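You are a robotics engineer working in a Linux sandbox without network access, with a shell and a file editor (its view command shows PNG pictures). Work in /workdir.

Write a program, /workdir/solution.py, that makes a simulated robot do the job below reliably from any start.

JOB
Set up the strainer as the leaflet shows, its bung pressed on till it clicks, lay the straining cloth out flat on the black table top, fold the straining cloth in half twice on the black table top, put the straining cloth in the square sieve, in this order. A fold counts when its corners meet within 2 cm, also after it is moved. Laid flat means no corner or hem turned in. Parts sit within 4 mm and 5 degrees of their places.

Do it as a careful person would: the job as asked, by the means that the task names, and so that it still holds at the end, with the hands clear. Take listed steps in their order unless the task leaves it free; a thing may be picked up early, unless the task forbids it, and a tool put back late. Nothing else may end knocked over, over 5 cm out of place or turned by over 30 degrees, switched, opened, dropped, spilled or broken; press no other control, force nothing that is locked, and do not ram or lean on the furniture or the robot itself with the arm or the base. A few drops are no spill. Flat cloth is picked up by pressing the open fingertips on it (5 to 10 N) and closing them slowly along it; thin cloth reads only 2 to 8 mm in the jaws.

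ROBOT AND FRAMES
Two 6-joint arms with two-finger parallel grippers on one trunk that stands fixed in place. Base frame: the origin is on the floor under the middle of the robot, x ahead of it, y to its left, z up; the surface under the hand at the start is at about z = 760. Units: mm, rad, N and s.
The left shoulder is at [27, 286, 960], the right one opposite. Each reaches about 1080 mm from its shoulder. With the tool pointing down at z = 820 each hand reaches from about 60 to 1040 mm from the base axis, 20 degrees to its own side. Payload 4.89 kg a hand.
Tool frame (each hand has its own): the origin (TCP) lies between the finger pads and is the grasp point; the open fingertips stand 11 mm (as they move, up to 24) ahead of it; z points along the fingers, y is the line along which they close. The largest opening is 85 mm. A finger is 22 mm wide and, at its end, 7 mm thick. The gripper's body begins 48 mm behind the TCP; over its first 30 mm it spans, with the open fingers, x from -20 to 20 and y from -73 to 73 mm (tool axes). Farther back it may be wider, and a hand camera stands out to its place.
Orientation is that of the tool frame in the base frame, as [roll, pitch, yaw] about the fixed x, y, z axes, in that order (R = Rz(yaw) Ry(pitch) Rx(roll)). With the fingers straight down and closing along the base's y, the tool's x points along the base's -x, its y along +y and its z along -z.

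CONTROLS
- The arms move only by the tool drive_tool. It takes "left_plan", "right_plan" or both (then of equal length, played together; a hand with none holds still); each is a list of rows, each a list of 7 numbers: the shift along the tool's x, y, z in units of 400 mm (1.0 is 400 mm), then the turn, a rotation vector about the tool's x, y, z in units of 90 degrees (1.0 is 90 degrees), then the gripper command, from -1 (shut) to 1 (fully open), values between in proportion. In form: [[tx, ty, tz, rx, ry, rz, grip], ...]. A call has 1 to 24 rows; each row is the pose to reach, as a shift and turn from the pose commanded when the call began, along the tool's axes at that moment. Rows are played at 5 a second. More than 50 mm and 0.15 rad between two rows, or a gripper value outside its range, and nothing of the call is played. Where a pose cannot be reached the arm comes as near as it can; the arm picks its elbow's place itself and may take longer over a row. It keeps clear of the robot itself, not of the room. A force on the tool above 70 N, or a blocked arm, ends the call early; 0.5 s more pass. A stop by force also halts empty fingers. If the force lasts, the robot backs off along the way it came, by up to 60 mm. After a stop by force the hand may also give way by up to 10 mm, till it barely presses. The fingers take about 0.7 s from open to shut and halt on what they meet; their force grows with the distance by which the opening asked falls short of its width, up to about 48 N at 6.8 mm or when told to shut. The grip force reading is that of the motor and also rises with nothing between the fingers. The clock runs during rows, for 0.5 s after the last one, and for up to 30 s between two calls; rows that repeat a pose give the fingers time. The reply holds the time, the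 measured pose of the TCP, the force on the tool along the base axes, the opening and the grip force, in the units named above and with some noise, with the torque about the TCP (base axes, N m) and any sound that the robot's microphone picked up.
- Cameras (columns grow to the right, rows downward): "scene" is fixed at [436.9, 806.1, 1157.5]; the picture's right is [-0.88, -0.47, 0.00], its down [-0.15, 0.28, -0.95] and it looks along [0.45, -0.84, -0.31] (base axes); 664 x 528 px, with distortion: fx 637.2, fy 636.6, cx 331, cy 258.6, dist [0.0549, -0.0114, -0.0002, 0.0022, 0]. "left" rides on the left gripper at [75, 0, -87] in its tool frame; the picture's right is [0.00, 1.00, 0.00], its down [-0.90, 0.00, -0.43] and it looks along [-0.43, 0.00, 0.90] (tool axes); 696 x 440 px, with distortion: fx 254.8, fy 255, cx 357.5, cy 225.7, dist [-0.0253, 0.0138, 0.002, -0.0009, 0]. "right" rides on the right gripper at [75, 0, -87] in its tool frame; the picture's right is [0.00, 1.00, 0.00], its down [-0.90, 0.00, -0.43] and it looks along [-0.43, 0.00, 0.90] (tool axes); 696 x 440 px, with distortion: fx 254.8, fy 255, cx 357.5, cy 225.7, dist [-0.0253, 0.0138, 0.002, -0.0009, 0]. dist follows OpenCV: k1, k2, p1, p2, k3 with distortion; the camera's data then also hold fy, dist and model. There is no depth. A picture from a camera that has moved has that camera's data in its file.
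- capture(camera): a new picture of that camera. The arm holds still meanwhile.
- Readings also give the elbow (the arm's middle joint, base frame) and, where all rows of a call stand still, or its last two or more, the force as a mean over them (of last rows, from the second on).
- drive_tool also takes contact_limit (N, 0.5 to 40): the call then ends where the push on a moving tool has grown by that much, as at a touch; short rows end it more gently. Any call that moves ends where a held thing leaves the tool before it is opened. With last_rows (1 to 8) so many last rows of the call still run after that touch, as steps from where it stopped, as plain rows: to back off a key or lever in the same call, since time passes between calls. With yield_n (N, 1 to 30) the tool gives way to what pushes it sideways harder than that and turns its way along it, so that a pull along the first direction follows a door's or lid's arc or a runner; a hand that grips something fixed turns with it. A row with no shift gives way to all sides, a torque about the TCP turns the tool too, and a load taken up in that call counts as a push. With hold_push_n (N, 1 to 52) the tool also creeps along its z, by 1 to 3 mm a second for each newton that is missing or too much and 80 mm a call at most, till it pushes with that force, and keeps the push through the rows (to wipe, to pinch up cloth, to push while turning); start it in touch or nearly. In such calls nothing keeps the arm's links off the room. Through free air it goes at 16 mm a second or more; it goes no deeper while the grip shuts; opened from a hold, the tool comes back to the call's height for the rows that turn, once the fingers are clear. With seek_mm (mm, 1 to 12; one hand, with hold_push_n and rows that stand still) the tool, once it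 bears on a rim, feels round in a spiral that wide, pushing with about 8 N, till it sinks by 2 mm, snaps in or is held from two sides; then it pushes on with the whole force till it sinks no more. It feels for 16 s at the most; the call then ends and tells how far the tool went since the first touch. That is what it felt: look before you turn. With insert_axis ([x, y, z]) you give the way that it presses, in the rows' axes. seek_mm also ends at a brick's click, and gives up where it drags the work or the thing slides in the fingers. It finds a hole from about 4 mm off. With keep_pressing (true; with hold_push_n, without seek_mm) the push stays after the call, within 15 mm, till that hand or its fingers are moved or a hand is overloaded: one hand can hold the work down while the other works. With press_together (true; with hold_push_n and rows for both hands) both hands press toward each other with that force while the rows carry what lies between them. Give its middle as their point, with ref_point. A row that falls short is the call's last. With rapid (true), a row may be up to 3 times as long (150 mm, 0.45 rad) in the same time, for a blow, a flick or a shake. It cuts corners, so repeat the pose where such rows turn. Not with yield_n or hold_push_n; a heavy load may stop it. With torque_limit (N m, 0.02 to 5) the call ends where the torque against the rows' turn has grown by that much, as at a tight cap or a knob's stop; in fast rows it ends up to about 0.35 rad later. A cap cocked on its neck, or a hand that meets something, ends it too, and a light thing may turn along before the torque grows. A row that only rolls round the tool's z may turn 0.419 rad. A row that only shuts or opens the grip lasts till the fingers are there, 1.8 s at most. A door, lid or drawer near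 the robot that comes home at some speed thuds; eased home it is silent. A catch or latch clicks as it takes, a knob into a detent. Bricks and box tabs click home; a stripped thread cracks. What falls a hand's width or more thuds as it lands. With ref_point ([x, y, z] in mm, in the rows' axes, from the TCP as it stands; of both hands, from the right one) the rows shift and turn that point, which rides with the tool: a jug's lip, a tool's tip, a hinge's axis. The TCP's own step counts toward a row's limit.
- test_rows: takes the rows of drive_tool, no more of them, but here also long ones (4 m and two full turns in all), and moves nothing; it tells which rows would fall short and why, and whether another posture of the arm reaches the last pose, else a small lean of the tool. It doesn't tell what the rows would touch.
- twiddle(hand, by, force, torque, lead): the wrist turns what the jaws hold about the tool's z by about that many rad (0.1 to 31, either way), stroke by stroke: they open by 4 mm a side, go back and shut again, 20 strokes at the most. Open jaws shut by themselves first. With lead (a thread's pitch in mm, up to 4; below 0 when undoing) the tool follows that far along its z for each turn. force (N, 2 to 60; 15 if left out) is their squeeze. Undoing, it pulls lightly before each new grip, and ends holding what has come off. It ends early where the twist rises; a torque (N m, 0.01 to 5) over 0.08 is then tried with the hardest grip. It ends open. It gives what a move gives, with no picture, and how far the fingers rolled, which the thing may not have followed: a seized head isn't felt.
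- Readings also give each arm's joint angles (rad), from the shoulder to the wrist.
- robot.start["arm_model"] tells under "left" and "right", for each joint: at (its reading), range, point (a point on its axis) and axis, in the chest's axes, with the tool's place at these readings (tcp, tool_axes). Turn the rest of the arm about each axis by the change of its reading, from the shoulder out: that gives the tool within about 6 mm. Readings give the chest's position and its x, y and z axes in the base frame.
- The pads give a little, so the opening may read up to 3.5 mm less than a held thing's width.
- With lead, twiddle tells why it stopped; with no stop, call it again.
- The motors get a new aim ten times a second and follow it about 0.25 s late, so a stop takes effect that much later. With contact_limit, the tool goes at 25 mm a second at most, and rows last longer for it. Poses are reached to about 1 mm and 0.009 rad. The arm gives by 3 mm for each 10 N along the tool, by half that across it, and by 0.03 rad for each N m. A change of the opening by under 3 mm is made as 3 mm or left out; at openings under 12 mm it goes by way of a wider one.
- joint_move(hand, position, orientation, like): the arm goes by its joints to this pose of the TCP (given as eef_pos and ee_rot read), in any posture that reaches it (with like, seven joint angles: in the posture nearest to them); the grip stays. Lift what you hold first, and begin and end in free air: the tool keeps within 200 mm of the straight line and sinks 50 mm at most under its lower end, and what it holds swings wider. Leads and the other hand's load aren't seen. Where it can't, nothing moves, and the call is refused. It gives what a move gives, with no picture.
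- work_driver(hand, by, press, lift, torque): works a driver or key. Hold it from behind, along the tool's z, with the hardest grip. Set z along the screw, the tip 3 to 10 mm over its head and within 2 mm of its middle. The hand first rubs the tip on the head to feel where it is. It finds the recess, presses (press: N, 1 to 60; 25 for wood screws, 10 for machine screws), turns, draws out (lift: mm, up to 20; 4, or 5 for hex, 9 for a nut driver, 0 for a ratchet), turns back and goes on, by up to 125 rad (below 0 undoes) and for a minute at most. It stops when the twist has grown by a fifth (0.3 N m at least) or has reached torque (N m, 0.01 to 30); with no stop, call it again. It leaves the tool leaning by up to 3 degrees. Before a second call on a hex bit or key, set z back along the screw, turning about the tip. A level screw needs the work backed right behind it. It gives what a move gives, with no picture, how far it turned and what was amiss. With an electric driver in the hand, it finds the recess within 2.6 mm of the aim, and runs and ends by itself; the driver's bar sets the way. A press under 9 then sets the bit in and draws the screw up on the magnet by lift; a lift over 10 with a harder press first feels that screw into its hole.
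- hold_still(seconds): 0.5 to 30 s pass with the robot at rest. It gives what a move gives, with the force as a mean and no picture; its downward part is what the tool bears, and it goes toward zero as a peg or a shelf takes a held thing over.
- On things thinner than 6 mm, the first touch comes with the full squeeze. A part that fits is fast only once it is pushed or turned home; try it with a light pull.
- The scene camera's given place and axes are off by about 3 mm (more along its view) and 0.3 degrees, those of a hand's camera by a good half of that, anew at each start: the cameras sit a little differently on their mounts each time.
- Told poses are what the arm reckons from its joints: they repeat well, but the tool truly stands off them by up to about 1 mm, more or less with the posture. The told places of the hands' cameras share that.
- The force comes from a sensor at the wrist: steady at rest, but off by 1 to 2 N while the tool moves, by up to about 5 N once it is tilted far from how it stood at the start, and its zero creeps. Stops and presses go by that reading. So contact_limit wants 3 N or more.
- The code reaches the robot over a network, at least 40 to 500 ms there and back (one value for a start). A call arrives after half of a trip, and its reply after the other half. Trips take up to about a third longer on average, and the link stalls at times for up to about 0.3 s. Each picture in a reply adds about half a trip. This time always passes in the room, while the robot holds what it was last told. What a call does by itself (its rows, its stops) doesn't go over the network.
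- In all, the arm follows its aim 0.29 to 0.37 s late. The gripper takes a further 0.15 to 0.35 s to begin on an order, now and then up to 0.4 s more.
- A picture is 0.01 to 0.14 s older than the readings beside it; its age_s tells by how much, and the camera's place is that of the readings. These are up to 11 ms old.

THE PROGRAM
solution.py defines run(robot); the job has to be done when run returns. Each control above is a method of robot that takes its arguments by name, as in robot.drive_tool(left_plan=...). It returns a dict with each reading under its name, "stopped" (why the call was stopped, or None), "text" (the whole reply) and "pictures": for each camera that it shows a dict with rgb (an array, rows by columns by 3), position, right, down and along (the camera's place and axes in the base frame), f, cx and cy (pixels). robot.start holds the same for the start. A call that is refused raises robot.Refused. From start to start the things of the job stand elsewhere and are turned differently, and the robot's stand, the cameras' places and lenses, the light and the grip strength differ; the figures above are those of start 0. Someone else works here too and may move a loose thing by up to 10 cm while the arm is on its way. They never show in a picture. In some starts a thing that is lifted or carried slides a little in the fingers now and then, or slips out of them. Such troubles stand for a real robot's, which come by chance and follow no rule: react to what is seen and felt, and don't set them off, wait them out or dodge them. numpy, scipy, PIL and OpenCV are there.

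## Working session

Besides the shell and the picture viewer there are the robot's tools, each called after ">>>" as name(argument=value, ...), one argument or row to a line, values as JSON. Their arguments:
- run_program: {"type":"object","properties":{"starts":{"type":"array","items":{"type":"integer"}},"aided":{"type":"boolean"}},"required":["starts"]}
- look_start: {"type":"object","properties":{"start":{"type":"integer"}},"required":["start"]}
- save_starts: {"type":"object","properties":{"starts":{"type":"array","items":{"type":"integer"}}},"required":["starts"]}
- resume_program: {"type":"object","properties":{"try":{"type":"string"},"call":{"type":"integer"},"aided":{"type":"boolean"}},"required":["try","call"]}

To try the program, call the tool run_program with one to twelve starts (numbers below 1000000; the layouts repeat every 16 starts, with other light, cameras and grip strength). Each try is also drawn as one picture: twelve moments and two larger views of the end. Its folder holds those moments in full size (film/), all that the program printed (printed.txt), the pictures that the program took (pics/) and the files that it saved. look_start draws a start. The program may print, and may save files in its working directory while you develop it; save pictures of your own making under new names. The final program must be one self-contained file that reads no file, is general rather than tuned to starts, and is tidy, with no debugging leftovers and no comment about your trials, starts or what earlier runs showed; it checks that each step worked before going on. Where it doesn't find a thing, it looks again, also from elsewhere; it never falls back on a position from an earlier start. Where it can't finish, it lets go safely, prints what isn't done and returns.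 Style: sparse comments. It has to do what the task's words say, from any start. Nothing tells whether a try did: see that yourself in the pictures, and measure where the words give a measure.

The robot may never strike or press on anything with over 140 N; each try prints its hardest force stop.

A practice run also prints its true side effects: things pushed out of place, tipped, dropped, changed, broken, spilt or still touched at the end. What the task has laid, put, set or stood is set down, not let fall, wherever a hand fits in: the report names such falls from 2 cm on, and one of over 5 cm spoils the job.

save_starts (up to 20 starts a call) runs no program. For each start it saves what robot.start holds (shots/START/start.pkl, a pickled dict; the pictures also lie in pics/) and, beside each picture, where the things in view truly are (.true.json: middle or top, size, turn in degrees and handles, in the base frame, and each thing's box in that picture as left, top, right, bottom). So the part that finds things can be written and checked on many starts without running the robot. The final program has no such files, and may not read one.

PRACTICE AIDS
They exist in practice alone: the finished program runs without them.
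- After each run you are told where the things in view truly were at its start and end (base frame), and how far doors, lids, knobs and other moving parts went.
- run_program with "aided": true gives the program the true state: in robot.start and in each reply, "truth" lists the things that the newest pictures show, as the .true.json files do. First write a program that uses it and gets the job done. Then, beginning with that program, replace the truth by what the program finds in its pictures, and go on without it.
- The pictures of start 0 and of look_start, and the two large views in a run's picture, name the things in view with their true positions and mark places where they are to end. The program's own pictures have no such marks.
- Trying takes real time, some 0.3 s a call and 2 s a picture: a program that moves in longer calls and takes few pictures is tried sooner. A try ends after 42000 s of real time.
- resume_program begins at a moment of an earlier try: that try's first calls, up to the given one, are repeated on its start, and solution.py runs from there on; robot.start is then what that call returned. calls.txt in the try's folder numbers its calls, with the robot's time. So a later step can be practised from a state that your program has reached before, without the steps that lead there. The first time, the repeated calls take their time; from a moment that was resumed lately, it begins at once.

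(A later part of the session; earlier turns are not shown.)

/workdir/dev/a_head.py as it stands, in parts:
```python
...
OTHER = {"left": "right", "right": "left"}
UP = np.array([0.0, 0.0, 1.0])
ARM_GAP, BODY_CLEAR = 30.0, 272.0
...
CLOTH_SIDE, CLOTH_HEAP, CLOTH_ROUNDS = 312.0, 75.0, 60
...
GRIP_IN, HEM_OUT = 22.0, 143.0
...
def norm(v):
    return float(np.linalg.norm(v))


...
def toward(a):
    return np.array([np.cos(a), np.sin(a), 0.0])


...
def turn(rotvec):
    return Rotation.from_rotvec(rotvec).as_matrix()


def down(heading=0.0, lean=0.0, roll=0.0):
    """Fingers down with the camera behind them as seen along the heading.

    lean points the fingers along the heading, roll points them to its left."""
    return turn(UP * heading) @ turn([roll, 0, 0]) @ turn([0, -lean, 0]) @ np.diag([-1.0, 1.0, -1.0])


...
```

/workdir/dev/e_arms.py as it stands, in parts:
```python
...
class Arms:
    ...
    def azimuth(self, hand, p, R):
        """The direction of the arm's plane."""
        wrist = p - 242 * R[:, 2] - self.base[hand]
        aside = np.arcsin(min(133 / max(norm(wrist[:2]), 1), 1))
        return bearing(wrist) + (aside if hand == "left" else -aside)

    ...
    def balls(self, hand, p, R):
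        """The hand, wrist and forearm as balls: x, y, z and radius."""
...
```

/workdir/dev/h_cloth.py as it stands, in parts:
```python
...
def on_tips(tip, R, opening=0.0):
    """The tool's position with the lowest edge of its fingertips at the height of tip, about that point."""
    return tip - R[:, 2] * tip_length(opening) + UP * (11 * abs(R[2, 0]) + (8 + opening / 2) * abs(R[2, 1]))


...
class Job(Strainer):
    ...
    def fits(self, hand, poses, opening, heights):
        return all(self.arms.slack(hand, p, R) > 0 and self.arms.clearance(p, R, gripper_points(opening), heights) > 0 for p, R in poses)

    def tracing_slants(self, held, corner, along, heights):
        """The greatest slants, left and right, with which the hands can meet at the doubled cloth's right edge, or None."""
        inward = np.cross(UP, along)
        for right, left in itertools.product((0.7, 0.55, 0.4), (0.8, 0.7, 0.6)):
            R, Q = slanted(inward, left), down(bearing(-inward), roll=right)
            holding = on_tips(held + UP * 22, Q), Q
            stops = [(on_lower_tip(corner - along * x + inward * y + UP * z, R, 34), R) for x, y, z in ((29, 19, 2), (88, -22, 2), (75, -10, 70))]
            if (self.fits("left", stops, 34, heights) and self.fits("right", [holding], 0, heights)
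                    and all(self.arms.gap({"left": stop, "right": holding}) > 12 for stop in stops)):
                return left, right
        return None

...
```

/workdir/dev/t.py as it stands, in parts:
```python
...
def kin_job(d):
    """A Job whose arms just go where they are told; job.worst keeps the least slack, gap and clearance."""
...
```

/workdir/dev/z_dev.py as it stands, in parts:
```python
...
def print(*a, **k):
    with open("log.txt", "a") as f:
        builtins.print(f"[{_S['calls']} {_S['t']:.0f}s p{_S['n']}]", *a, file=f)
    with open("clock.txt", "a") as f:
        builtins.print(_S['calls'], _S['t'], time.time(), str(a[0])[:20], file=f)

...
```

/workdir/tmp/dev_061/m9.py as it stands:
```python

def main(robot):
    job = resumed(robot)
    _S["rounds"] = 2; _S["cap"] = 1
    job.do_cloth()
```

```bash
cd /workdir && cat dev/a_head.py dev/e_arms.py dev/y_run.py
```

```text
"""Sets up the strainer, then spreads the straining cloth, folds it twice and puts it in the sieve."""
import itertools
from contextlib import suppress
from dataclasses import dataclass

import cv2
import numpy as np
from scipy import ndimage
from scipy.optimize import least_squares
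from scipy.spatial.transform import Rotation

TABLE, TABLE_DEPTH = 760.0, 800.0
HANDS = ("left", "right")
OTHER = {"left": "right", "right": "left"}
UP = np.array([0.0, 0.0, 1.0])
ARM_GAP, BODY_CLEAR = 30.0, 272.0
CAMERA_AT = np.array([75.0, 0.0, -87.0])
CAMERA_AXES = np.array([[0.0, 1.0, 0.0], [-0.9026, 0.0, -0.4305], [-0.4305, 0.0, 0.9026]])

PAN_SIDE, PAN_HEIGHT = 221.0, 60.0
NOTCHES, NOTCH_WIDTH, NOTCH_FLOOR = (-70.0, 0.0, 70.0), 13.4, 38.0
NIPPLE_TOP = 19.0
BAR_LENGTH, BAR_WIDTH, BAR_HEIGHT, HEAD_LENGTH, HEAD_WIDTH = 241.0, 11.0, 10.5, 8.0, 20.0
SIEVE_SIDE, SIEVE_HEIGHT, SIEVE_WALL, SIEVE_BITE = 208.0, 36.0, 4.0, 20.0
CLOTH_SIDE, CLOTH_HEAP, CLOTH_ROUNDS = 312.0, 75.0, 60
PLEAT, TWO_LAYERS, FOUR_LAYERS = 1.05, 1.4, 2.7
GRIP_IN, HEM_OUT = 22.0, 143.0
STRAINER = ("sieve", "pan", "walls", "heads")
BUNG_SIZE, BUNG_SEAT = 24.0, 18.5
BOARD_HEIGHT, RAIL_HEIGHT = 8.0, 16.0
BAR_ON_RAILS = TABLE + RAIL_HEIGHT + BAR_HEIGHT / 2


class GiveUp(Exception):
    """The job can't go on."""


class Mishap(Exception):
    """A step went wrong; it may be tried again after a new look."""


class PanMoved(Mishap):
    pass


class Slipped(Mishap):
    pass


# ---------------------------------------------------------------- geometry

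def wrap(a, period=2 * np.pi):
    return (a + period / 2) % period - period / 2


def unit(v):
    return np.asarray(v, float) / max(np.linalg.norm(v), 1e-9)


def norm(v):
    return float(np.linalg.norm(v))


def bearing(v):
    return float(np.arctan2(v[1], v[0]))


def toward(a):
    return np.array([np.cos(a), np.sin(a), 0.0])


def at(xy, z):
    return np.array([xy[0], xy[1], z], float)


def turn(rotvec):
    return Rotation.from_rotvec(rotvec).as_matrix()


def down(heading=0.0, lean=0.0, roll=0.0):
    """Fingers down with the camera behind them as seen along the heading.

    lean points the fingers along the heading, roll points them to its left."""
    return turn(UP * heading) @ turn([roll, 0, 0]) @ turn([0, -lean, 0]) @ np.diag([-1.0, 1.0, -1.0])


def heading_of(R):
    return bearing(R[:, 1]) - np.pi / 2


def tip_length(opening):
    return float(np.interp(opening, [0, 20, 40, 60, 85], [24.2, 24.2, 22.7, 19.0, 11.0]))


def square(centre, yaw, side, other=None):
    half = np.array([[1, 1], [-1, 1], [-1, -1], [1, -1]]) * [side / 2, (other or side) / 2]
    return np.asarray(centre, float)[:2] + half @ turn(UP * yaw)[:2, :2].T


def box_corners(x, y, z):
    return np.array([[a, b, c] for a in x for b in y for c in z], float)


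# ---------------------------------------------------------------- the arms

def gripper_points(opening):
    """Points on the skin of the gripper and its camera, in the tool's frame."""
    w, tip = opening / 2, tip_length(opening)
    layers = [(tip, 11, w, w + 7), (tip - 22, 12, w, w + 14), (tip - 44, 16, w, w + 26), (tip - 62, 20, 0, max(w + 31, 52))]
    points = [[x, s * y, z] for z, half, inner, outer in layers for s in (-1, 1)
              for x in (-half, 0, half) for y in np.linspace(inner, outer, 3)]
    ring = np.array([toward(a) for a in np.arange(12) * np.pi / 6])
    camera = box_corners((50, 75, 98), (-24, 0, 24), (-72, -115))
    return np.vstack([points, ring * 44 - UP * 75, ring * 46 - UP * 140, ring * 62 - UP * 200, camera])


class Arms:
    def __init__(self, robot, table):
        self.robot, self.table = robot, table
        self.now = robot.start
        self.asked = {h: 85.0 if self.width(h) > 83 else self.width(h) for h in HANDS}
        self.mount = {h: np.zeros(6) for h in HANDS}
        self.load = {h: np.zeros((0, 3)) for h in HANDS}
        self.sounds = ""
        chest = np.array(robot.start["chest position"], float)
        self.base = {h: chest + robot.start["arm_model"][h]["point"][0] for h in HANDS}

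    def pos(self, hand):
        return np.array(self.now[hand + "_eef_pos"], float)

    def rot(self, hand):
        return Rotation.from_euler("xyz", self.now[hand + "_ee_rot"]).as_matrix()

    def width(self, hand):
        return self.now[hand + "_gripper_width"]

    def holds(self, hand):
        squeezes = self.asked[hand] == 0 or self.now[hand + "_grasp_force"] > 8
        return squeezes and self.width(hand) > self.asked[hand] + 0.4

    def tip(self, hand):
        return self.pos(hand) + self.rot(hand)[:, 2] * tip_length(self.width(hand))

    def force(self, hand):
        return np.array(self.now[hand + "_ft_force"], float)

    def torque(self, hand):
        return np.array(self.now[hand + "_wrist_torque"], float)

    def look(self, camera):
        pic = self.robot.capture(camera=camera)["pictures"][camera]
        return View(pic, self.width(camera), self.mount[camera]) if camera in HANDS else View(pic)

    def rest(self, seconds=0.5):
        self.now = self.robot.hold_still(seconds=seconds)

    def azimuth(self, hand, p, R):
        """The direction of the arm's plane."""
        wrist = p - 242 * R[:, 2] - self.base[hand]
        aside = np.arcsin(min(133 / max(norm(wrist[:2]), 1), 1))
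        return bearing(wrist) + (aside if hand == "left" else -aside)

    def slack(self, hand, p, R):
        """How many mm, roughly, the pose lies within the arm's reach; below 0 if outside."""
        wrist = p - 242 * R[:, 2] - self.base[hand]
        azimuth = self.azimuth(hand, p, R)
        out, across = toward(azimuth), toward(azimuth + np.pi / 2)
        elbow_side = wrist - 100 * unit(np.cross(R[:, 2], across))
        span = np.hypot(elbow_side @ out, elbow_side[2])
        twist = abs(wrap(heading_of(R) - azimuth))
        return min(803 - span, span - 200, norm(wrist[:2]) - BODY_CLEAR, 400 * (2.9 - twist))

    def balls(self, hand, p, R):
        """The hand, wrist and forearm as balls: x, y, z and radius."""
        azimuth = self.azimuth(hand, p, R)
        out, across = toward(azimuth), toward(azimuth + np.pi / 2)
        wrist = p - 242 * R[:, 2]
        link = wrist - 104 * unit(np.cross(R[:, 2], across))
        cuff = link + across * (135 if hand == "left" else -135)
        reach = cuff - self.base[hand]
        rise = np.arctan2(reach[2], reach @ out) + np.arccos(min((norm(reach) ** 2 + 26961) / (850 * norm(reach)), 1))
        elbow = self.base[hand] + 425 * (out * np.cos(rise) + UP * np.sin(rise))
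        camera = p + R @ CAMERA_AT
        parts = [(p + R @ [0, 22, 0], p + R @ [0, -22, 0], 14), (p + R @ [0, 48, -55], p + R @ [0, -48, -55], 26),
                 (camera, camera, 24), (p - 95 * R[:, 2], wrist - 20 * R[:, 2], 43),
                 (wrist, link, 45), (link, cuff, 45), (cuff, elbow, 46)]
        return np.vstack([np.linspace(np.r_[a, r], np.r_[b, r], int(norm(b - a) / 25) + 2) for a, b, r in parts])

    def gap(self, poses):
        """The least distance between the arms; a hand without a pose stays where it is."""
        a, b = (self.balls(h, *poses.get(h, (self.pos(h), self.rot(h)))[:2]) for h in HANDS)
        return float((np.linalg.norm(a[:, None, :3] - b[:, :3], axis=2) - a[:, None, 3] - b[:, 3]).min())

    def least_gap(self, paths):
        return min(self.gap(dict(zip(paths, poses))) for poses in zip(*paths.values()))

    def clearance(self, p, R, points, heights):
        world = p + points @ R.T
        return float((world[:, 2] - self.table.grid.value(heights, world, TABLE)).min())

    def plans(self, paths):
        plans = {}
        for hand, path in paths.items():
            p0, R0, rotvec, rows = self.pos(hand), self.rot(hand), np.zeros(3), []
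            for p, R, opening in path:
                short = Rotation.from_matrix(R0.T @ R).as_rotvec()
                rotvec = min((short, short - 2 * np.pi * unit(short)), key=lambda v, last=rotvec: norm(v - last))
                rows.append(np.r_[R0.T @ (p - p0) / 400, rotvec / (np.pi / 2), np.clip(opening / 42.5 - 1, -1, 1)].tolist())
            plans[hand + "_plan"] = rows
        return plans

    def reaches(self, ways):
        """Whether the hands can go through these waypoints together."""
        paths = self.rows(ways, 40.0, 0.16)
        if self.least_gap(paths) < min(ARM_GAP - 6, self.gap({}) - 1):
            return False
        count = max(len(path) for path in paths.values())
        picks = np.unique(np.linspace(0, count - 1, 24).round().astype(int))
        try:
            reply = self.robot.test_rows(**self.plans({h: [path[k] for k in picks] for h, path in paths.items()}))
        except self.robot.Refused:
            return False
        return "fall short" not in reply["text"]

    def play(self, paths, **options):
        """Runs lists of (position, rotation, opening). True if a touch ended them."""
        count = max(len(path) for path in paths.values())
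        for first in range(0, count, 24):
            part = {hand: [path[min(k, len(path) - 1)] for k in range(first, min(first + 24, count))]
                    for hand, path in paths.items()}
            plans = self.plans(part)
            self.asked.update({hand: rows[-1][2] for hand, rows in part.items()})
            try:
                self.now = self.robot.drive_tool(**plans, **options)
            except self.robot.Refused as refusal:
                self.rest()
                raise Mishap(f"a move was refused: {refusal}")
            self.sounds += " ".join(line for line in self.now["text"].splitlines() if line.startswith("heard"))
            why = self.now["stopped"]
            if why and ("as much as was asked" in why or "seek_mm" in options):
                return True
            if why:
                raise (Slipped if "left the tool" in why else Mishap)(why)
            for hand, path in paths.items():
                goal = path[min(first + 24, len(path)) - 1][0]
                short = any(key.startswith(hand + " hand out of reach") for key in self.now)
                if short and norm(self.pos(hand) - goal) > (10 if first + 24 >= count else 25):
                    raise Mishap(f"the {hand} hand can't get there")
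        return False

    def rows(self, ways, step, angle=0.13):
        """Even rows through each hand's waypoints (position, rotation, opening); None keeps a value."""
        paths = {hand: [] for hand in ways}
        last = {hand: (self.pos(hand), self.rot(hand), self.asked[hand]) for hand in ways}
        for stage in zip(*ways.values()):
            legs, count = {}, 1
            for hand, way in zip(ways, stage):
                p0, R0, _ = last[hand]
                way = (*way, None, None)[:3]
                p, R, opening = (old if new is None else new for old, new in zip(last[hand], way))
                p = np.asarray(p, float)
                a0, a1 = self.azimuth(hand, p0, R0), self.azimuth(hand, p, R)
                swing = wrap(heading_of(R) - a1) - wrap(heading_of(R0) - a0) + wrap(a1 - a0)
                tilt = Rotation.from_matrix(R0.T @ turn(-UP * swing) @ R).as_rotvec()
                legs[hand], last[hand] = (p0, R0, p, swing, tilt, opening), (p, R, opening)
                count = max(count, norm(p - p0) / step, np.hypot(swing, norm(tilt)) / angle)
            count = int(np.ceil(count))
            for hand, (p0, R0, p, swing, tilt, opening) in legs.items():
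                paths[hand] += [(p0 + (p - p0) * f, turn(UP * swing * f) @ R0 @ turn(tilt * f), opening)
                                for f in np.arange(1, count + 1) / count]
        return paths

    def move_all(self, ways, step=44.0, **options):
        return self.play(self.rows(ways, step), **options)

    def move(self, hand, p=None, R=None, opening=None, step=44.0, **options):
        return self.move_all({hand: [(p, R, opening)]}, step, **options)

    def settle(self, hand, p, R):
        for _ in range(3):
            if norm(self.pos(hand) - p) < 0.45 and Rotation.from_matrix(R.T @ self.rot(hand)).magnitude() < 0.0025:
                return
            self.move(hand, p, R)

    def jaws(self, hand, opening):
        self.play({hand: [(self.pos(hand), self.rot(hand), opening)] * 3})

    def route(self, hand, p, R, opening=None, margin=18.0):
        """Waypoints up, across at the least height that clears everything, and down."""
        p0, R0 = self.pos(hand), self.rot(hand)
        opening = self.asked[hand] if opening is None else opening
        points = np.vstack([gripper_points(max(opening, self.width(hand))), self.load[hand]])
        heights = self.table.heights(margin=12)
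        level = self.rows({hand: [(at(p, p0[2]), R)]}, 20.0)[hand]
        z = p0[2] + margin - min(self.clearance(q, Q, points, heights) for q, Q, _ in level + [(p0, R0, 0)])
        if z <= min(p0[2], p[2]):
            return [(p0, R0), (p, R, opening), (p,)]
        return [(at(p0, max(z, p0[2])), R0), (at(p, max(z, p[2])), R, opening), (p,)]

    def travel(self, hand, p, R, opening=None, step=44.0):
        self.give_way(OTHER[hand], p)
        self.move_all({hand: self.route(hand, p, R, opening)}, step)
        if norm(self.pos(hand) - p) > 4:
            self.move(hand, p, R, step=step)
        if norm(self.pos(hand) - p) > 8:
            raise Mishap(f"the {hand} hand doesn't get to its place")

    def home(self, hand):
        return at(self.base[hand] + [380, 40 if hand == "left" else -40, 0], TABLE + 270), down()

    def park(self, hand):
        if norm(self.pos(hand) - self.home(hand)[0]) > 20:
            self.move_all({hand: self.route(hand, *self.home(hand), margin=40)})

    def part(self):
        """Steps the hands away from each other while the arms are close."""
        heights = self.table.heights(("cloth",), 12)
        steps = [40 * unit(step) for step in itertools.product((-1, 0, 1), (-1, 0, 1), (0, 1)) if any(step)]
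        for _ in range(8):
            if self.gap({}) > 2 * ARM_GAP:
                return
            poses = [(hand, self.pos(hand) + step, self.rot(hand)) for hand in HANDS for step in steps]
            free = [(hand, p, R) for hand, p, R in poses
                    if self.slack(hand, p, R) > 0 and self.clearance(p, R, gripper_points(self.width(hand)), heights) > 0]
            with suppress(Mishap, ValueError):
                self.move(*max(free, key=lambda pose: self.gap({pose[0]: pose[1:]})), step=15.0)

    def give_way(self, hand, p):
        """Parks an idle hand that is near where the other one is going."""
        side = 1 if hand == "left" else -1
        inner = min(side * self.pos(hand)[1], side * self.base[hand][1])
        if not self.holds(hand) and inner - max(side * p[1], side * self.pos(OTHER[hand])[1]) < 330:
            self.park(hand)

    def eye_pose(self, hand, target, heading, height, ahead, lean=0.0):
        """A pose with the camera so far over and behind the target, or as near to that as is safe."""
        heights, points = self.table.heights(margin=12), gripper_points(85)
        inward = unit(at(self.base[hand] - target, 0))
        for back in np.arange(0, 260, 15.0):
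            R = down(heading, lean)
            p = target + UP * height - toward(heading) * ahead + inward * back - R @ CAMERA_AT
            if self.slack(hand, p, R) > 0 and self.clearance(p, R, points, heights) > 25:
                return p, R
        return None

    def inspect(self, hand, target, heading, height, ahead, opening=85.0):
        for change in (0, 0.5, -0.5, 1.0, -1.0, np.pi):
            pose = self.eye_pose(hand, np.asarray(target, float)[:3], heading + change, height, ahead)
            if pose is not None:
                self.travel(hand, *pose, opening)
                return self.look(hand)
        raise Mishap(f"the {hand} hand can't look there")



def run(robot):
    job = Job(robot)
    steps = [("press the bung on", job.do_bung), ("seat the bars", job.do_bars), ("seat the sieve", job.do_sieve),
             ("spread the cloth, fold it twice and put it in the sieve", job.do_cloth)]
    try:
        while steps:
            steps[0][1]()
            del steps[0]
    except GiveUp as trouble:
        print(f"Stopped: {trouble}. Not done: {'; '.join(name for name, _ in steps)}.")
        job.recover()
    else:
        print("The job is done.")
```

```bash
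cd /workdir && cat dev/m20.py && ls -d runs/* 2>/dev/null | tail -3; ls | head -40; cat dev/py; cat tmp/k3.py
```

```text
def main(robot):
    job = Job(robot); arms = job.arms
    arms.move_all({"left": [(np.array([560., 420, 1100]), down())], "right": [(np.array([480., -100, 1000]), down(-np.pi / 2))]})
    for lean in (0.7, 0.4):
      for y, angle, z in ((-130, 0, 10), (-50, 0, 10), (0, 1.2, 90), (50, 1.8, 104), (120, np.pi, 10), (200, np.pi, 10), (260, np.pi, 10)):
        Q = down(-np.pi / 2, roll=lean); R = turn(-Q[:, 2] * angle) @ Q
        lead = [(on_tips(np.array([480., y, 860]), turn(-Q[:, 2] * a) @ Q), turn(-Q[:, 2] * a) @ Q, 0) for a in (angle / 3, 2 * angle / 3, angle)]
        xs = np.arange(440, 259, -10.0)
        path = lead + [(on_tips(np.array([x, y, TABLE + z]), R), R, 0) for x in xs]
        r = robot._r.test_rows(**arms.plans({"right": path}))
        log(lean, y, r["text"][:260].replace("\n", " "), [round(arms.slack("right", p, R)) for p, R, _ in path[3::6]])
runs/108_start109
runs/109_start109
runs/110_start7
__pycache__
dev
pics
runs
shots
solution.py
start0
tmp
#!/bin/bash
cd /workdir/dev; (echo "from t import *; from t import _S"; cat) | python3 -
import sys
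log=lambda *a:None
from scipy.spatial.distance import cdist
for L in range(16):
  for dy in (0,):
    job=kin_job(LAYOUTS[L]);arms=job.arms;job.span=266
    r=job.runways((312,312),80,np.pi+np.radians([0,8,-8,16,-16,25,-25]))[0]
    c=square(r.centre,bearing(r.way)+dy,312)
    def free(held):
        along, inward = -job.crease, np.cross(job.crease, UP)
        arms.look=lambda h:None
        arms.inspect("left", job.cloth, 0.0, 420, 75)
        k=held+along*HEM_OUT-inward*GRIP_IN
        return k,k+inward*312
    job.free_corners=free
    out=[]
    def wrapf(name):
        f=getattr(job,name)
        def g(*a,**k):
            v=f(*a,**k); b={k[0]:v for k,v in bad(job).items()}
            if b: out.append((name,b))
            return v
        setattr(job,name,g)
    for n in ('fold_once','let_go','grip_corner','turn_over','scoop','carry_in'): wrapf(n)
    try:
        job.fold_twice(c,np.zeros(4))
        cc=square(job.cloth,bearing(job.crease),156)
        job.put_in_sieve(cc)
    except Mishap as e: out.append(('FAIL',str(e)))
    print(L,dy,job.cloth[:2].round(),out)
```

```bash
cd /workdir && cut -c1-330 runs/110_start7/printed.txt | tail -16; sed -n 100,166p dev/t.py; cat dev/z_dev.py
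```

```text
        class Refused(Exception): pass
        start=dict(r.meta[-1]['now'],arm_model={"left": {"point": [[60, 420, 0]]}, "right": {"point": [[60, -420, 0]]}})
        def test_rows(s,**k): return {'text':''}
    job=Job(Rb())
    if st:
        job.table.__dict__.update(st['table']|{'grid':job.table.grid});job.pan,job.sieve=st['pan'],st['sieve'];job.table.edge=job.table.grid.xy[job.table.top][:,0].min()-4
    return r,job
def flats(runs,lo=0.9,hi=2):
    for d in runs:
        r,job=fake_job(d)
        if job.sieve is None: continue
        for n,m in enumerate(r.meta):
            if m.get('tag')=='see' and m['cam']=='left' and n+1<len(r):
                t=cloth_truth(r[n+1])
                if t and lo<t['lies_open']<hi:
                    job.cloth=at(t['centre'],TABLE);o=job.outline_in([r[n+1],r[n+2]])
                    if o: yield d,n+1,r,job,o,t
def crops(d,ns=None,size=240,out='/workdir/tmp/a.png',cols=4,px=340):
    r=Run(d);ims=[]
    for n in ns or range(1,len(r)+1):
        v=r[n];t=cloth_truth(v)
        if t is None: continue
        c=v.project(np.array(t['centre']))
        im=cv2.resize(cv2.getRectSubPix(bgr(v),(size,size),(float(c[0]),float(c[1]))),(px,px),interpolation=cv2.INTER_CUBIC);cv2.putText(im,f"p{n} {v.meta.get('tag')}",(3,14),0,.5,(0,255,255),1);ims.append(im)
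    mont(ims,out,cols,1)
def tipcrops(d,ns,size=130,px=260,cols=5,out='/workdir/tmp/a.png'):
    r=Run(d);ims=[]
    for n in ns:
        v=r[n];t=cloth_truth(v);K=np.array(t['own_corners']);c=v.project(K.mean(0))
        im=cv2.resize(cv2.getRectSubPix(bgr(v),(size,size),(float(c[0]),float(c[1]))),(px,px),interpolation=cv2.INTER_CUBIC)
        for i,k in enumerate(K):
            p=(v.project(k)-c)*px/size+px/2;dots(im,p,(0,0,255),2);cv2.putText(im,str(i),(int(p[0])+3,int(p[1])-3),0,.4,(255,0,0),1)
        cv2.putText(im,f"p{n} {v.meta.get('tag')}",(3,14),0,.5,(0,255,255),1);ims.append(im)
    mont(ims,out,cols,1)
log=print
LAYOUTS={0:'086_start80',1:'086_start81',2:'086_start82',3:'086_start83',4:'079_start68',5:'086_start85',6:'079_start70',7:'071_start55',8:'079_start72',9:'079_start73',11:'079_start75',12:'084_start44',14:'059_start46',15:'086_start95'}
def peek(*a): return None
tip_log=state=peek
LAYOUTS.update({10:'096_start106',13:'096_start109',1:'096_start97',2:'096_start98',9:'096_start105',12:'096_start108'})
def kin_job(d):
    """A Job whose arms just go where they are told; job.worst keeps the least slack, gap and clearance."""
    r,job=fake_job(d);arms=job.arms;job.worst={};job.span=270
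    job.table.things.pop('cloth',None)
    if hasattr(job,'mark_heads'): job.mark_heads()
    def put(h,p,R,w):
        arms.now=dict(arms.now);arms.now[h+'_eef_pos']=list(p);arms.now[h+'_ee_rot']=list(Rotation.from_matrix(R).as_euler('xyz'))
        arms.now[h+'_gripper_width']=max(w,4.0);arms.asked[h]=w;arms.now[h+'_grasp_force']=40
    def note(k,v):
        import inspect
        fn=[f.function for f in inspect.stack() if f.function in ('reach_for','hang_pair','lay','fold','scoop','carry_in','smooth','unpinch','press','withdraw','draw_out','see_cloth','touch')]
        key=(k,fn[0] if fn else '?');job.worst[key]=min(job.worst.get(key,1e9),v)
    def play(paths,**o):
        H=job.table.heights(('cloth','board'));H[H<=TABLE]-=50;n=max(map(len,paths.values()));w=dict(slack=1e9,gap=1e9,clear=1e9);hit=False
        for k in range(n):
            for h,path in paths.items():
                p,R,op=path[min(k,len(path)-1)];put(h,p,R,op)
                w['slack']=min(w['slack'],arms.slack(h,p,R));w['clear']=min(w['clear'],arms.clearance(p,R,gripper_points(op),H))
            w['gap']=min(w['gap'],arms.gap({}))
            if o.get('contact_limit')==3.5 and norm(arms.tip('left')-arms.tip('right'))>job.span: hit=True;break
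            if o.get('contact_limit')==4 and min(arms.clearance(arms.pos(h),arms.rot(h),gripper_points(arms.asked[h]),H*0+TABLE) for h in paths)<0: hit=True;break
        for k,v in w.items(): note(k,v)
        return hit
    arms.play=play;arms.rest=lambda *a:None
    for h in HANDS: put(h,*arms.home(h),85.0)
    return job
def bad(job):
    out={k:round(v) for k,v in job.worst.items() if v<{'slack':0,'gap':22,'clear':0}[k[0]]};job.worst.clear();return out


import pickle, builtins, traceback, time, os, re
np.set_printoptions(precision=2, suppress=True, linewidth=200, legacy="1.25")
_S = {"t": 0.0, "n": 0, "meta": [], "calls": 0}
_m = re.search(r"start(\d+)", os.getcwd())
START = int(_m.group(1)) if _m else -1

def print(*a, **k):
    with open("log.txt", "a") as f:
        builtins.print(f"[{_S['calls']} {_S['t']:.0f}s p{_S['n']}]", *a, file=f)
    with open("clock.txt", "a") as f:
        builtins.print(_S['calls'], _S['t'], time.time(), str(a[0])[:20], file=f)

log = print

class Spy:
    def __init__(self, robot):
        self._r, self.start, self.Refused = robot, robot.start, robot.Refused
        self.truth = robot.start.get("truth")
        if "arm_model" not in self.start or "left_eef_pos" not in self.start:
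            self.start = dict(self.hold_still(seconds=0.5))
            self.start["arm_model"] = {"left": {"point": [[60, 420, 0]]}, "right": {"point": [[60, -420, 0]]}}
    def __getattr__(self, name):
        f = getattr(self._r, name)
        def call(**k):
            r = f(**k)
            _S["calls"] += 1
            _S["t"] = r.get("time", _S["t"])
            if name == "capture":
                self.truth = r.get("truth"); self.pic = r["pictures"][k["camera"]]
            extra = [l for l in r["text"].split("\n") if not l.startswith(("left_", "right_", "chest", "time", "taken", "stops so far")) and "as much as was" not in l and "joints allow" not in l and "every row" not in l]
            if len(extra) == 1 and extra[0].startswith("stops so far") and "|" not in extra[0]: extra = []
            if extra: print("   >>", " | ".join(extra)[:130 if name == "test_rows" else 300])
            return r
        return call

_look = Arms.look
def _look2(self, camera):
    v = _look(self, camera)
    _S["n"] += 1
    pic = {k: x for k, x in self.robot.pic.items() if k != "rgb"}
    _S["meta"].append(dict(pic=pic, cam=camera, opening=self.width(camera) if camera in HANDS else None, mount=self.mount.get(camera),
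                           truth=self.robot.truth, call=_S["calls"], tag=_S.pop("tag", None), now={k: x for k, x in self.now.items() if k not in ("pictures", "text", "truth", "arm_model")}))
    pickle.dump(_S["meta"], open("meta.pkl", "wb"))
    v.truth = self.robot.truth
    for t in v.truth or []:
        if t["name"] == "straining cloth" and _S.get("cloth"):
            K = np.array(t["own_corners"])
            print("   truth", K.astype(int).tolist(), t["top_z"], t["lies_open"], np.linalg.norm(K - np.roll(K, -1, 0), axis=1).astype(int))
    return v
Arms.look = _look2

def peek(job, tag=None):
    _S["tag"] = tag
    v = job.arms.look("scene")
    t = [t for t in v.truth or [] if t["name"] == "straining cloth"]
    return np.array(t[0]["own_corners"]) if t else None

def tip_log(job, tag):
    arms = job.arms
    if not job.arms.robot.start.get("truth") and not job.arms.robot.truth: return
    _S["cloth"] = False; K = peek(job); _S["cloth"] = True
    if K is None: return
    if tag.startswith("ease"):
        _S["ref"] = {h: (arms.tip(h), unit(at(arms.tip(h) - arms.tip(OTHER[h]), 0)), int(np.argmin(np.linalg.norm(K - arms.tip(h), axis=1)))) for h in HANDS}
    log("TIPS", tag, [(h[0], [round((K[k] - p) @ o), round((K[k] - p) @ job.crease), round(K[k][2] - TABLE)], round((arms.tip(h) - p) @ o), round(arms.tip(h)[2] - TABLE), round(job.spots[h].opening)) for h, (p, o, k) in _S["ref"].items()])

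def state(job, *cams):
    a = job.arms
    cloth = _S.get("cloth"); _S["cloth"] = False
    K = peek(job, "state")
    for h in cams:
        _S["tag"] = "grip"; a.look(h)
    _S["cloth"] = cloth
    hands = [(round(a.width(h), 1), (a.tip(h) - UP * TABLE).round().astype(int).tolist()) for h in HANDS]
    if K is None: return hands
    return hands, (K - UP * TABLE).round().astype(int).tolist(), "gap", int(max(norm(p - q) for p in K for q in K))

_recover = Bench.recover
def _recover2(self):
    _S["mishaps"] = _S.get("mishaps", 0) + 1
    if _S["mishaps"] > _S.get("cap", 12): raise RuntimeError("dev cap")
    _recover(self)
Bench.recover = _recover2

_do_cloth = Job.do_cloth
def _do_cloth2(job):
    _S["cloth"] = True; _S["mishaps"] = 0; print("ASSEMBLED")
    pickle.dump(dict(table=job.table.__dict__ | {"grid": None}, pan=job.pan, sieve=job.sieve, mount=job.arms.mount), open("state.pkl", "wb"))
    _do_cloth(job); print("FINISHED", peek(job))
Job.do_cloth = _do_cloth2
main = run

def run(robot):
    try:
        main(Spy(robot))
    except BaseException:
        print(traceback.format_exc())
        builtins.print(traceback.format_exc().splitlines()[-1])
```

```bash
cd /workdir && ls runs/110_start7; cut -c1-330 runs/110_start7/log.txt | grep -v ">>" | tail -16
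```

```text
calls.txt
clock.txt
film
film.png
log.txt
pics
printed.txt
solution.py
[1 3s p0] 0.7 -130 right hand would fall short: row 21, 22 (row 21: the arm would meet the robot's body; short by 8.0 mm and 0.0 rad; no clear posture reaches the last pose from here; it does with the tool turned by [0.0, 0.524, 0.0] rad about the base axes) [53, 17, -12, -30]
[1 3s p0] 0.7 -50 right hand would fall short: row 21, 22 (row 21: the arm would meet the robot's body; short by 8.0 mm and 0.0 rad; no clear posture reaches the last pose from here; it does with the tool turned by [0.0, 0.524, 0.0] rad about the base axes) [120, 90, 67, 53]
[1 3s p0] 0.7 0 every row is in reach [167, 141, 122, 112]
[1 3s p0] 0.7 50 every row is in reach [214, 191, 175, 166]
[1 3s p0] 0.7 120 right hand would fall short: row 21, 22 (row 21: the arm would meet the robot's body; short by 8.0 mm and 0.0 rad; no clear posture reaches the last pose from here; it does with the tool turned by [0.0, 0.524, 0.0] rad about the base axes) [274, 252, 236, 227]
[1 3s p0] 0.7 200 right hand would fall short: row 11, 12, 13, 14, 15, 16, 17, 18, 19, 20, 21, 22 (row 11: the arm would meet the other arm; short by 4.0 mm and 0.0 rad; no clear posture reaches the last pose from here; it does with the tool turned by [0.0, 0.524, 0.0] rad abou [254, 273, 287, 294]
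[1 3s p0] 0.7 260 right hand would fall short: row 8, 9, 10, 11, 12, 13, 14, 15, 16, 17, 18, 19, 20, 21, 22 (row 8: the arm would meet the other arm; short by 6.0 mm and 0.0 rad; no clear posture reaches the last pose from here; it does with the tool turned by [0.279, 0.367, 0. [197, 215, 227, 234]
[1 3s p0] 0.4 -130 every row is in reach [85, 43, 8, -18]
[1 3s p0] 0.4 -50 every row is in reach [148, 113, 84, 64]
[1 3s p0] 0.4 0 every row is in reach [205, 175, 151, 134]
[1 3s p0] 0.4 50 every row is in reach [251, 223, 202, 187]
[1 3s p0] 0.4 120 every row is in reach [296, 270, 250, 236]
[1 3s p0] 0.4 200 right hand would fall short: row 20, 21, 22 (row 20: the arm would meet the other arm; short by 9.0 mm and 0.0 rad; no clear posture reaches the last pose from here; it does with the tool turned by [0.0, 0.262, 0.0] rad about the base axes) [234, 256, 274, 287]
[1 3s p0] 0.4 260 right hand would fall short: row 17, 18, 19, 20, 21, 22 (row 17: the arm would meet the other arm; short by 12.0 mm and 0.0 rad; no clear posture reaches the last pose from here; it does with the tool turned by [0.0, 0.262, 0.0] rad about the base axes) [178, 199, 215, 227]
```

```bash
cd /workdir && dev/py <<'E'
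job=kin_job(LAYOUTS[7]);arms=job.arms
def parts(hand,p,R):
    az=arms.azimuth(hand,p,R);out,across=toward(az),toward(az+np.pi/2);s=-1 if hand=='left' else 1
    b=arms.balls(hand,p,R);elbow=b[-1,:3]
    sh=arms.base[hand]+across*138*s
    return np.linspace(sh,elbow+across*138*s,12)
U=parts('left',np.array([560.,420,1100]),down());print(U[0].round(),U[-1].round())
for lean,y,x in ((0.7,200,370),(0.7,200,380),(0.7,260,400),(0.7,260,410),(0.4,200,280),(0.4,200,290),(0.4,260,310),(0.4,260,320),(0.7,120,280),(0.7,120,300)):
    Q=down(-np.pi/2,roll=lean);R=turn(-Q[:,2]*np.pi)@Q;p=on_tips(np.array([x,y,770.]),R)
    b=arms.balls('right',p,R);D=np.linalg.norm(b[:,None,:3]-U,axis=2)-b[:,None,3];i,j=np.unravel_index(D.argmin(),D.shape)
    print(lean,y,x,round(D.min()),b[i].round(),j, round(norm((p-242*R[:,2]-arms.base['left'])[:2])))
E
```

```text
[ 97. 287. 960.] [  85.  284. 1385.]
0.7 200 370 82 [186. 200. 994.  43.] 1 260
0.7 200 380 90 [196. 200. 994.  43.] 1 266
0.7 260 400 80 [216. 260. 994.  43.] 1 233
0.7 260 410 90 [226. 260. 994.  43.] 1 240
0.4 200 280 71 [ 169.  200. 1037.   43.] 2 249
0.4 200 290 78 [ 179.  200. 1037.   43.] 2 254
0.4 260 310 64 [ 199.  260. 1037.   43.] 2 217
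0.4 260 320 74 [ 209.  260. 1037.   43.] 2 224
0.7 120 280 124 [109. 120. 979.  45.] 1 304
0.7 120 300 125 [116. 120. 994.  43.] 1 308
```

```bash
cd /workdir && python3 - <<'E'
import re
p='dev/e_arms.py';s=open(p).read()
s=s.replace("""        return min(803 - span, span - 200, norm(wrist[:2]) - BODY_CLEAR, 400 * (2.9 - twist))""","""        shoulder = self.base[OTHER[hand]] - self.base[hand] + [37, 133 if hand == "left" else -133, 0]
        return min(803 - span, span - 200, norm(wrist[:2]) - BODY_CLEAR, norm((wrist - shoulder)[:2]) - 150, 400 * (2.9 - twist))""")
open(p,'w').write(s)
p='dev/h_cloth.py';s=open(p).read()
s=s.replace("""            holding = on_tips(held + UP * 22, Q), Q
""","""            holding, rolled = (on_tips(held + UP * 22, Q), Q), turn(Q[:, 2] * np.pi) @ Q
            landing = on_tips(held + inward * (CLOTH_SIDE - 2 * GRIP_IN) - along * 30 + UP * 32, rolled), rolled
""")
s=s.replace("""self.fits("right", [holding], 0, heights)""","""self.fits("right", [holding, landing], 0, heights)""")
open(p,'w').write(s)
E
cat dev/mk.sh; dev/mk.sh m8; time dev/py < tmp/k3.py | grep -E "^[0-9]|^lay|down|slants" | cut -c1-220
```

```text
#!/bin/bash
cd /workdir; cat dev/[a-y]_*.py dev/z_dev.py $(for m in "$@"; do echo dev/$m.py; done) > solution.py; python3 -m py_compile solution.py && date
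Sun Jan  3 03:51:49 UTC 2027
lay [438.  61.] [-1.  0.] 1 0 0.7
slants 0.8 0.7
STATE down 0.8 None
0 0 [501. 139.] [('let_go', {'slack': -20}), ('grip_corner', {'gap': -1}), ('carry_in', {'clear': -28})]
lay [486. 107.] [-0.98 -0.17] 1 3 0.7
slants 0.8 0.7
STATE down 0.8 None
1 0 [535. 195.] [('let_go', {'slack': -9}), ('grip_corner', {'gap': -1}), ('carry_in', {'clear': -28})]
lay [372.  -3.] [-0.94 -0.34] 1 16 0.55
slants 0.8 0.7
STATE down 0.6 None
2 0 [405.  92.] [('grip_corner', {'gap': -1}), ('carry_in', {'clear': -28})]
lay [438.  61.] [-1.  0.] 1 0 0.7
slants 0.8 0.7
STATE down 0.8 None
3 0 [501. 139.] [('let_go', {'slack': -20}), ('grip_corner', {'gap': -1}), ('carry_in', {'clear': -28})]
lay [438.  62.] [-0.98 -0.17] 1 1 0.7
slants 0.8 0.7
STATE down 0.8 None
4 0 [487. 150.] [('let_go', {'slack': -7}), ('grip_corner', {'gap': -1}), ('carry_in', {'clear': -28})]
lay [438.  61.] [-1.  0.] 1 0 0.7
slants 0.8 0.7
STATE down 0.8 None
5 0 [501. 139.] [('let_go', {'slack': -20}), ('grip_corner', {'gap': -1}), ('carry_in', {'clear': -28})]
lay [462. 114.] [-0.94 -0.34] 1 4 0.7
slants 0.8 0.7
STATE down 0.8 None
6 0 [495. 209.] [('fold_once', {'slack': -3}), ('let_go', {'slack': -16}), ('grip_corner', {'gap': -1}), ('carry_in', {'clear': -28})]
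lay [342.  20.] [-0.98 -0.17] 1 0 0.7
slants 0.8 0.7
STATE down 0.8 None
7 0 [391. 108.] [('fold_once', {'slack': -6}), ('let_go', {'slack': -12}), ('grip_corner', {'gap': -1}), ('carry_in', {'clear': -28})]
lay [369.  54.] [-0.94 -0.34] 1 8 0.7
slants 0.8 0.7
STATE down 0.4 None
8 0 [402. 149.] [('fold_once', {'slack': -6}), ('let_go', {'slack': -7}), ('grip_corner', {'gap': -1}), ('turn_over', {'gap': 17}), ('carry_in', {'clear': -28})]
lay [414.  43.] [-1.  0.] 1 0 0.7
slants 0.8 0.7
STATE down 0.8 None
9 0 [477. 121.] [('fold_once', {'slack': 0}), ('let_go', {'slack': -21}), ('grip_corner', {'gap': -1}), ('carry_in', {'clear': -28})]
lay [381.  -3.] [-0.98  0.17] 1 0 0.7
slants 0.8 0.7
STATE down 0.6 None
10 0 [458.  63.] [('let_go', {'slack': -9}), ('grip_corner', {'gap': -1}), ('carry_in', {'clear': -28})]
lay [414.  32.] [-0.98 -0.17] 1 0 0.7
slants 0.8 0.7
STATE down 0.8 None
11 0 [463. 120.] [('grip_corner', {'gap': -1}), ('carry_in', {'clear': -28})]
lay [498.  98.] [-0.98 -0.17] 1 4 0.7
slants 0.8 0.7
STATE down 0.8 None
12 0 [547. 186.] [('grip_corner', {'gap': -1}), ('carry_in', {'clear': -28})]
lay [414.  43.] [-1.  0.] 1 0 0.7
slants 0.8 0.7
STATE down 0.8 None
13 0 [477. 121.] [('fold_once', {'slack': 0}), ('let_go', {'slack': -21}), ('grip_corner', {'gap': -1}), ('carry_in', {'clear': -28})]
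lay [432.  28.] [-1.  0.] 1 0 0.7
slants 0.8 0.7
STATE down 0.8 None
14 0 [495. 106.] [('grip_corner', {'gap': -1}), ('carry_in', {'clear': -28})]
lay [422. 128.] [-0.87 -0.5 ] 1 25 0.25
slants 0.8 0.7
STATE down 0.4 None
15 0 [438. 228.] [('fold_once', {'slack': -4}), ('let_go', {'slack': -8}), ('grip_corner', {'gap': -1}), ('turn_over', {'gap': 17}), ('carry_in', {'clear': -28})]
real	1m29.919s
user	1m28.562s
sys	0m1.270s
```

```bash
cd /workdir && python3 - <<'E'
p='dev/e_arms.py';s=open(p).read()
s=s.replace("""        return min(803 - span, span - 200, norm(wrist[:2]) - BODY_CLEAR, norm((wrist - shoulder)[:2]) - 150, 400 * (2.9 - twist))""",
"""        trunk = min(norm(wrist[:2]) - BODY_CLEAR, norm((wrist - shoulder)[:2]) - 150, wrist[0] - 50)
        return min(803 - span, span - 200, trunk, 400 * (2.9 - twist))""")
open(p,'w').write(s)
E
dev/mk.sh m8; time dev/py < tmp/k3.py | grep -E "^[0-9]|^lay|down|slants" | paste - - - - | sed 's/STATE down//; s/None//; s/(.grip_corner., {.gap.: -1}), //; s/(.carry_in., {.clear.: -28})//' | cut -c1-220
```

```text
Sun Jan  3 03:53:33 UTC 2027
lay [438.  61.] [-1.  0.] 1 0 0.7	slants 0.8 0.7	 0.8 	0 0 [501. 139.] [('let_go', {'slack': -20}), ]
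lay [486. 107.] [-0.98 -0.17] 1 3 0.7	slants 0.8 0.7	 0.8 	1 0 [535. 195.] [('let_go', {'slack': -9}), ]
lay [372.  -3.] [-0.94 -0.34] 1 16 0.55	slants 0.8 0.7	 0.6 	2 0 [405.  92.] []
lay [438.  61.] [-1.  0.] 1 0 0.7	slants 0.8 0.7	 0.8 	3 0 [501. 139.] [('let_go', {'slack': -20}), ]
lay [438.  62.] [-0.98 -0.17] 1 1 0.7	slants 0.8 0.7	 0.8 	4 0 [487. 150.] [('let_go', {'slack': -7}), ]
lay [438.  61.] [-1.  0.] 1 0 0.7	slants 0.8 0.7	 0.8 	5 0 [501. 139.] [('let_go', {'slack': -20}), ]
lay [462. 114.] [-0.94 -0.34] 1 4 0.7	slants 0.8 0.7	 0.8 	6 0 [495. 209.] [('fold_once', {'slack': -3}), ('let_go', {'slack': -16}), ]
lay [342.  20.] [-0.98 -0.17] 1 0 0.7	slants 0.8 0.7	 0.8 	7 0 [391. 108.] [('fold_once', {'slack': -6}), ('let_go', {'slack': -12}), ]
lay [369.  54.] [-0.94 -0.34] 1 0 0.7	slants 0.8 0.7	 0.4 	8 0 [402. 149.] [('fold_once', {'slack': -6}), ('let_go', {'slack': -7}), ('turn_over', {'gap': 17}), ]
lay [414.  43.] [-1.  0.] 1 0 0.7	slants 0.8 0.7	 0.8 	9 0 [477. 121.] [('fold_once', {'slack': 0}), ('let_go', {'slack': -21}), ]
lay [381.  -3.] [-0.98  0.17] 1 0 0.7	slants 0.8 0.7	 0.6 	10 0 [458.  63.] [('let_go', {'slack': -9}), ]
lay [414.  32.] [-0.98 -0.17] 1 0 0.7	slants 0.8 0.7	 0.8 	11 0 [463. 120.] []
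lay [498.  98.] [-0.98 -0.17] 1 4 0.7	slants 0.8 0.7	 0.8 	12 0 [547. 186.] []
lay [414.  43.] [-1.  0.] 1 0 0.7	slants 0.8 0.7	 0.8 	13 0 [477. 121.] [('fold_once', {'slack': 0}), ('let_go', {'slack': -21}), ]
lay [432.  28.] [-1.  0.] 1 0 0.7	slants 0.8 0.7	 0.8 	14 0 [495. 106.] []
lay [422. 128.] [-0.87 -0.5 ] 1 25 0.25	slants 0.8 0.7	 0.4 	15 0 [438. 228.] [('fold_once', {'slack': -4}), ('let_go', {'slack': -8}), ('turn_over', {'gap': 17}), ]
real	1m28.924s
user	1m27.626s
sys	0m1.294s
```

```bash
cd /workdir && cat dev/m9.py; dev/mk.sh stdata m9
```

```text
CLOTH_ROUNDS = 5
FOLDS = 0
def main(robot):
    job = resumed(robot)
    job.table.things.pop("cloth", None); job.cloth = np.array([520.0, 60.0, TABLE]); _S["cap"] = 1
    job.folds, job.crease = FOLDS, np.array([-1.0, 0, 0])
    job.do_cloth(); print("DONE")
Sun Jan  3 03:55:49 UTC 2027
```

>>> resume_program(
  try="096_start109",
  call=286,
  aided=true,
)

```text
start 109: the program ran to its end; ended at 663 s after 75 calls; force stops 0; side effects: none; picture: runs/111_start109/film.png
truly, at the start (base frame, mm): straining pan middle [719.0, 371.0, 790.0], turned -17.0 degrees; support bar middle [494.0, -309.0, 781.0], turned -85.0 degrees; support bar middle [540.0, -305.0, 781.0], turned -85.0 degrees; support bar middle [585.0, -301.0, 781.0], turned -85.0 degrees; square sieve middle [774.0, -347.0, 786.0], turned -131.0 degrees; drain bung middle [423.0, 261.0, 772.0], turned -119.0 degrees; straining cloth middle [659.0, 8.0, 782.0], its own corners [[626.0, -18.0, 761.0], [708.0, -55.0, 761.0], [724.0, 2.0, 818.0], [543.0, 118.0, 761.0]], 26% lying open; black table top top [675.0, 100.0, 760.0], turned 0.0 degrees; square sieve top [774.0, -347.0, 772.0], turned -131.0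 degrees; sieve board middle [661.0, -294.0, 768.0], turned -85.0 degrees; aluminium guide bar middle [700.0, 630.0, 769.0], turned -2.0 degrees
truly, at the end (base frame, mm): straining pan middle [719.0, 371.0, 790.0], turned -17.0 degrees; support bar middle [698.0, 305.0, 803.0], turned 163.0 degrees; support bar middle [720.0, 371.0, 803.0], turned -17.0 degrees; support bar middle [739.0, 438.0, 803.0], turned -17.0 degrees; square sieve middle [718.0, 371.0, 827.0], turned 163.0 degrees; straining cloth middle [707.0, 348.0, 816.0], its own corners [[807.0, 396.0, 814.0], [651.0, 306.0, 824.0], [807.0, 400.0, 819.0], [805.0, 402.0, 819.0]], 26% lying open; black table top top [675.0, 100.0, 760.0], turned 0.0 degrees; square sieve top [718.0, 371.0, 813.0], turned -17.0 degrees; aluminium guide bar middle [700.0, 630.0, 769.0], turned -2.0 degrees; sieve board middle [661.0, -294.0, 768.0], turned -85.0 degrees; strainer leaflet middle [979.0, 80.0, 893.0], turned -90.0 degrees
```

```bash
cd /workdir && cut -c1-260 runs/111_start109/log.txt | grep -v "truth"
```

```text
[0 0s p0] ASSEMBLED
[3 521s p2] quad [[331.0, -122.0], [649.0, -124.0], [646.0, 194.0], [329.0, 193.0]] [318. 317. 318. 315.] [4. 5. 4. 3.] 3.9 1.014 0.0
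[3 521s p2] ACT fold
[4 521s p2] plan [0] [('left', array([488., 172.]), 0.0), ('right', array([ 490., -101.]), 0.0)]
[9 542s p2] pinched [('left', 2.1), ('right', 2.1)]
[11 550s p2] span 276.0984377711686
[12 550s p3] lay [414.  43.] [-1.  0.] 1 0 0.7
[17 556s p4] STATE fold1 ([(2.1, [414, 181, 9]), (2.1, [414, -95, 10])], [[555, 202, 4], [556, -115, 1], [556, -114, 9], [555, 198, 8]], 'gap', 317)
[21 564s p5] half [ 559. -118.] [560. 206.] [398. 202.] [3. 4. 2. 1.] [ 2. -2.  0.] 324.0428176882002 161.52004169408895
[21 564s p5] slants 0.8 0.7
[26 572s p6] STATE raised ([(34.3, [467, -122, 19]), (2.1, [433, -88, 58])], [[554, 201, 4], [554, -116, 1], [554, -116, 8], [555, 197, 8]], 'gap', 317)
[31 580s p8] STATE shut ([(1.8, [528, -92, 9]), (2.1, [421, -94, 27])], [[553, 200, 4], [567, -107, 1], [564, -107, 22], [554, 196, 8]], 'gap', 307)
[34 590s p9] STATE down 0.8 ([(1.8, [530, 177, 12]), (2.1, [420, 179, 11])], [[555, 199, 3], [437, 80, 32], [561, 192, 31], [555, 195, 8]], 'gap', 170)
[37 597s p10] STATE off ([(17.5, [532, 208, 102]), (17.8, [391, 179, 100])], [[555, 200, 2], [433, 73, 13], [561, 200, 4], [556, 197, 3]], 'gap', 180)
[42 606s p12] sieve [716.87 370.45 842.    -0.29   0.01   0.01] 1.0
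[45 611s p14] quad [[393.0, 56.0], [554.0, 40.0], [564.0, 202.0], [395.0, 206.0]] [162. 162. 168. 150.] [2. 5. 3. 2.] 4.1 0.265 0.0
[45 611s p14] box [ 7.2 12.1] [ 6.4  6.  12.3 -6.2] [1.8 5.4 3.2 2.1] 4.1
[45 611s p14] ACT transfer
[47 615s p14] plan [0] [('left', array([474.,  50.]), 0.0)]
[53 625s p15] STATE scooped ([(2.8, [475, 70, 7]), (84.7, [440, -460, 259])], [[557, 206, 2], [434, 76, 13], [563, 206, 4], [558, 204, 3]], 'gap', 183)
[59 632s p17] STATE deeper ([(2.8, [478, 96, 7]), (84.7, [440, -460, 259])], [[559, 207, 2], [435, 84, 27], [564, 206, 4], [559, 205, 3]], 'gap', 179)
[74 662s p22] in sieve [164. 155. 162. 158.] 1.0316306444562322 0.0 (array([1.33, 5.39, 5.4 , 2.95]), 5.924747751150722)
[74 662s p22] box [2.6 9.4] [ 8.  -0.6  5.7  1.6] [1.3 5.4 5.4 2.9] 5.9
[75 662s p23] FINISHED [[807. 396. 814.]
 [651. 306. 824.]
 [807. 400. 819.]
 [805. 402. 819.]]
[75 662s p23] DONE
```

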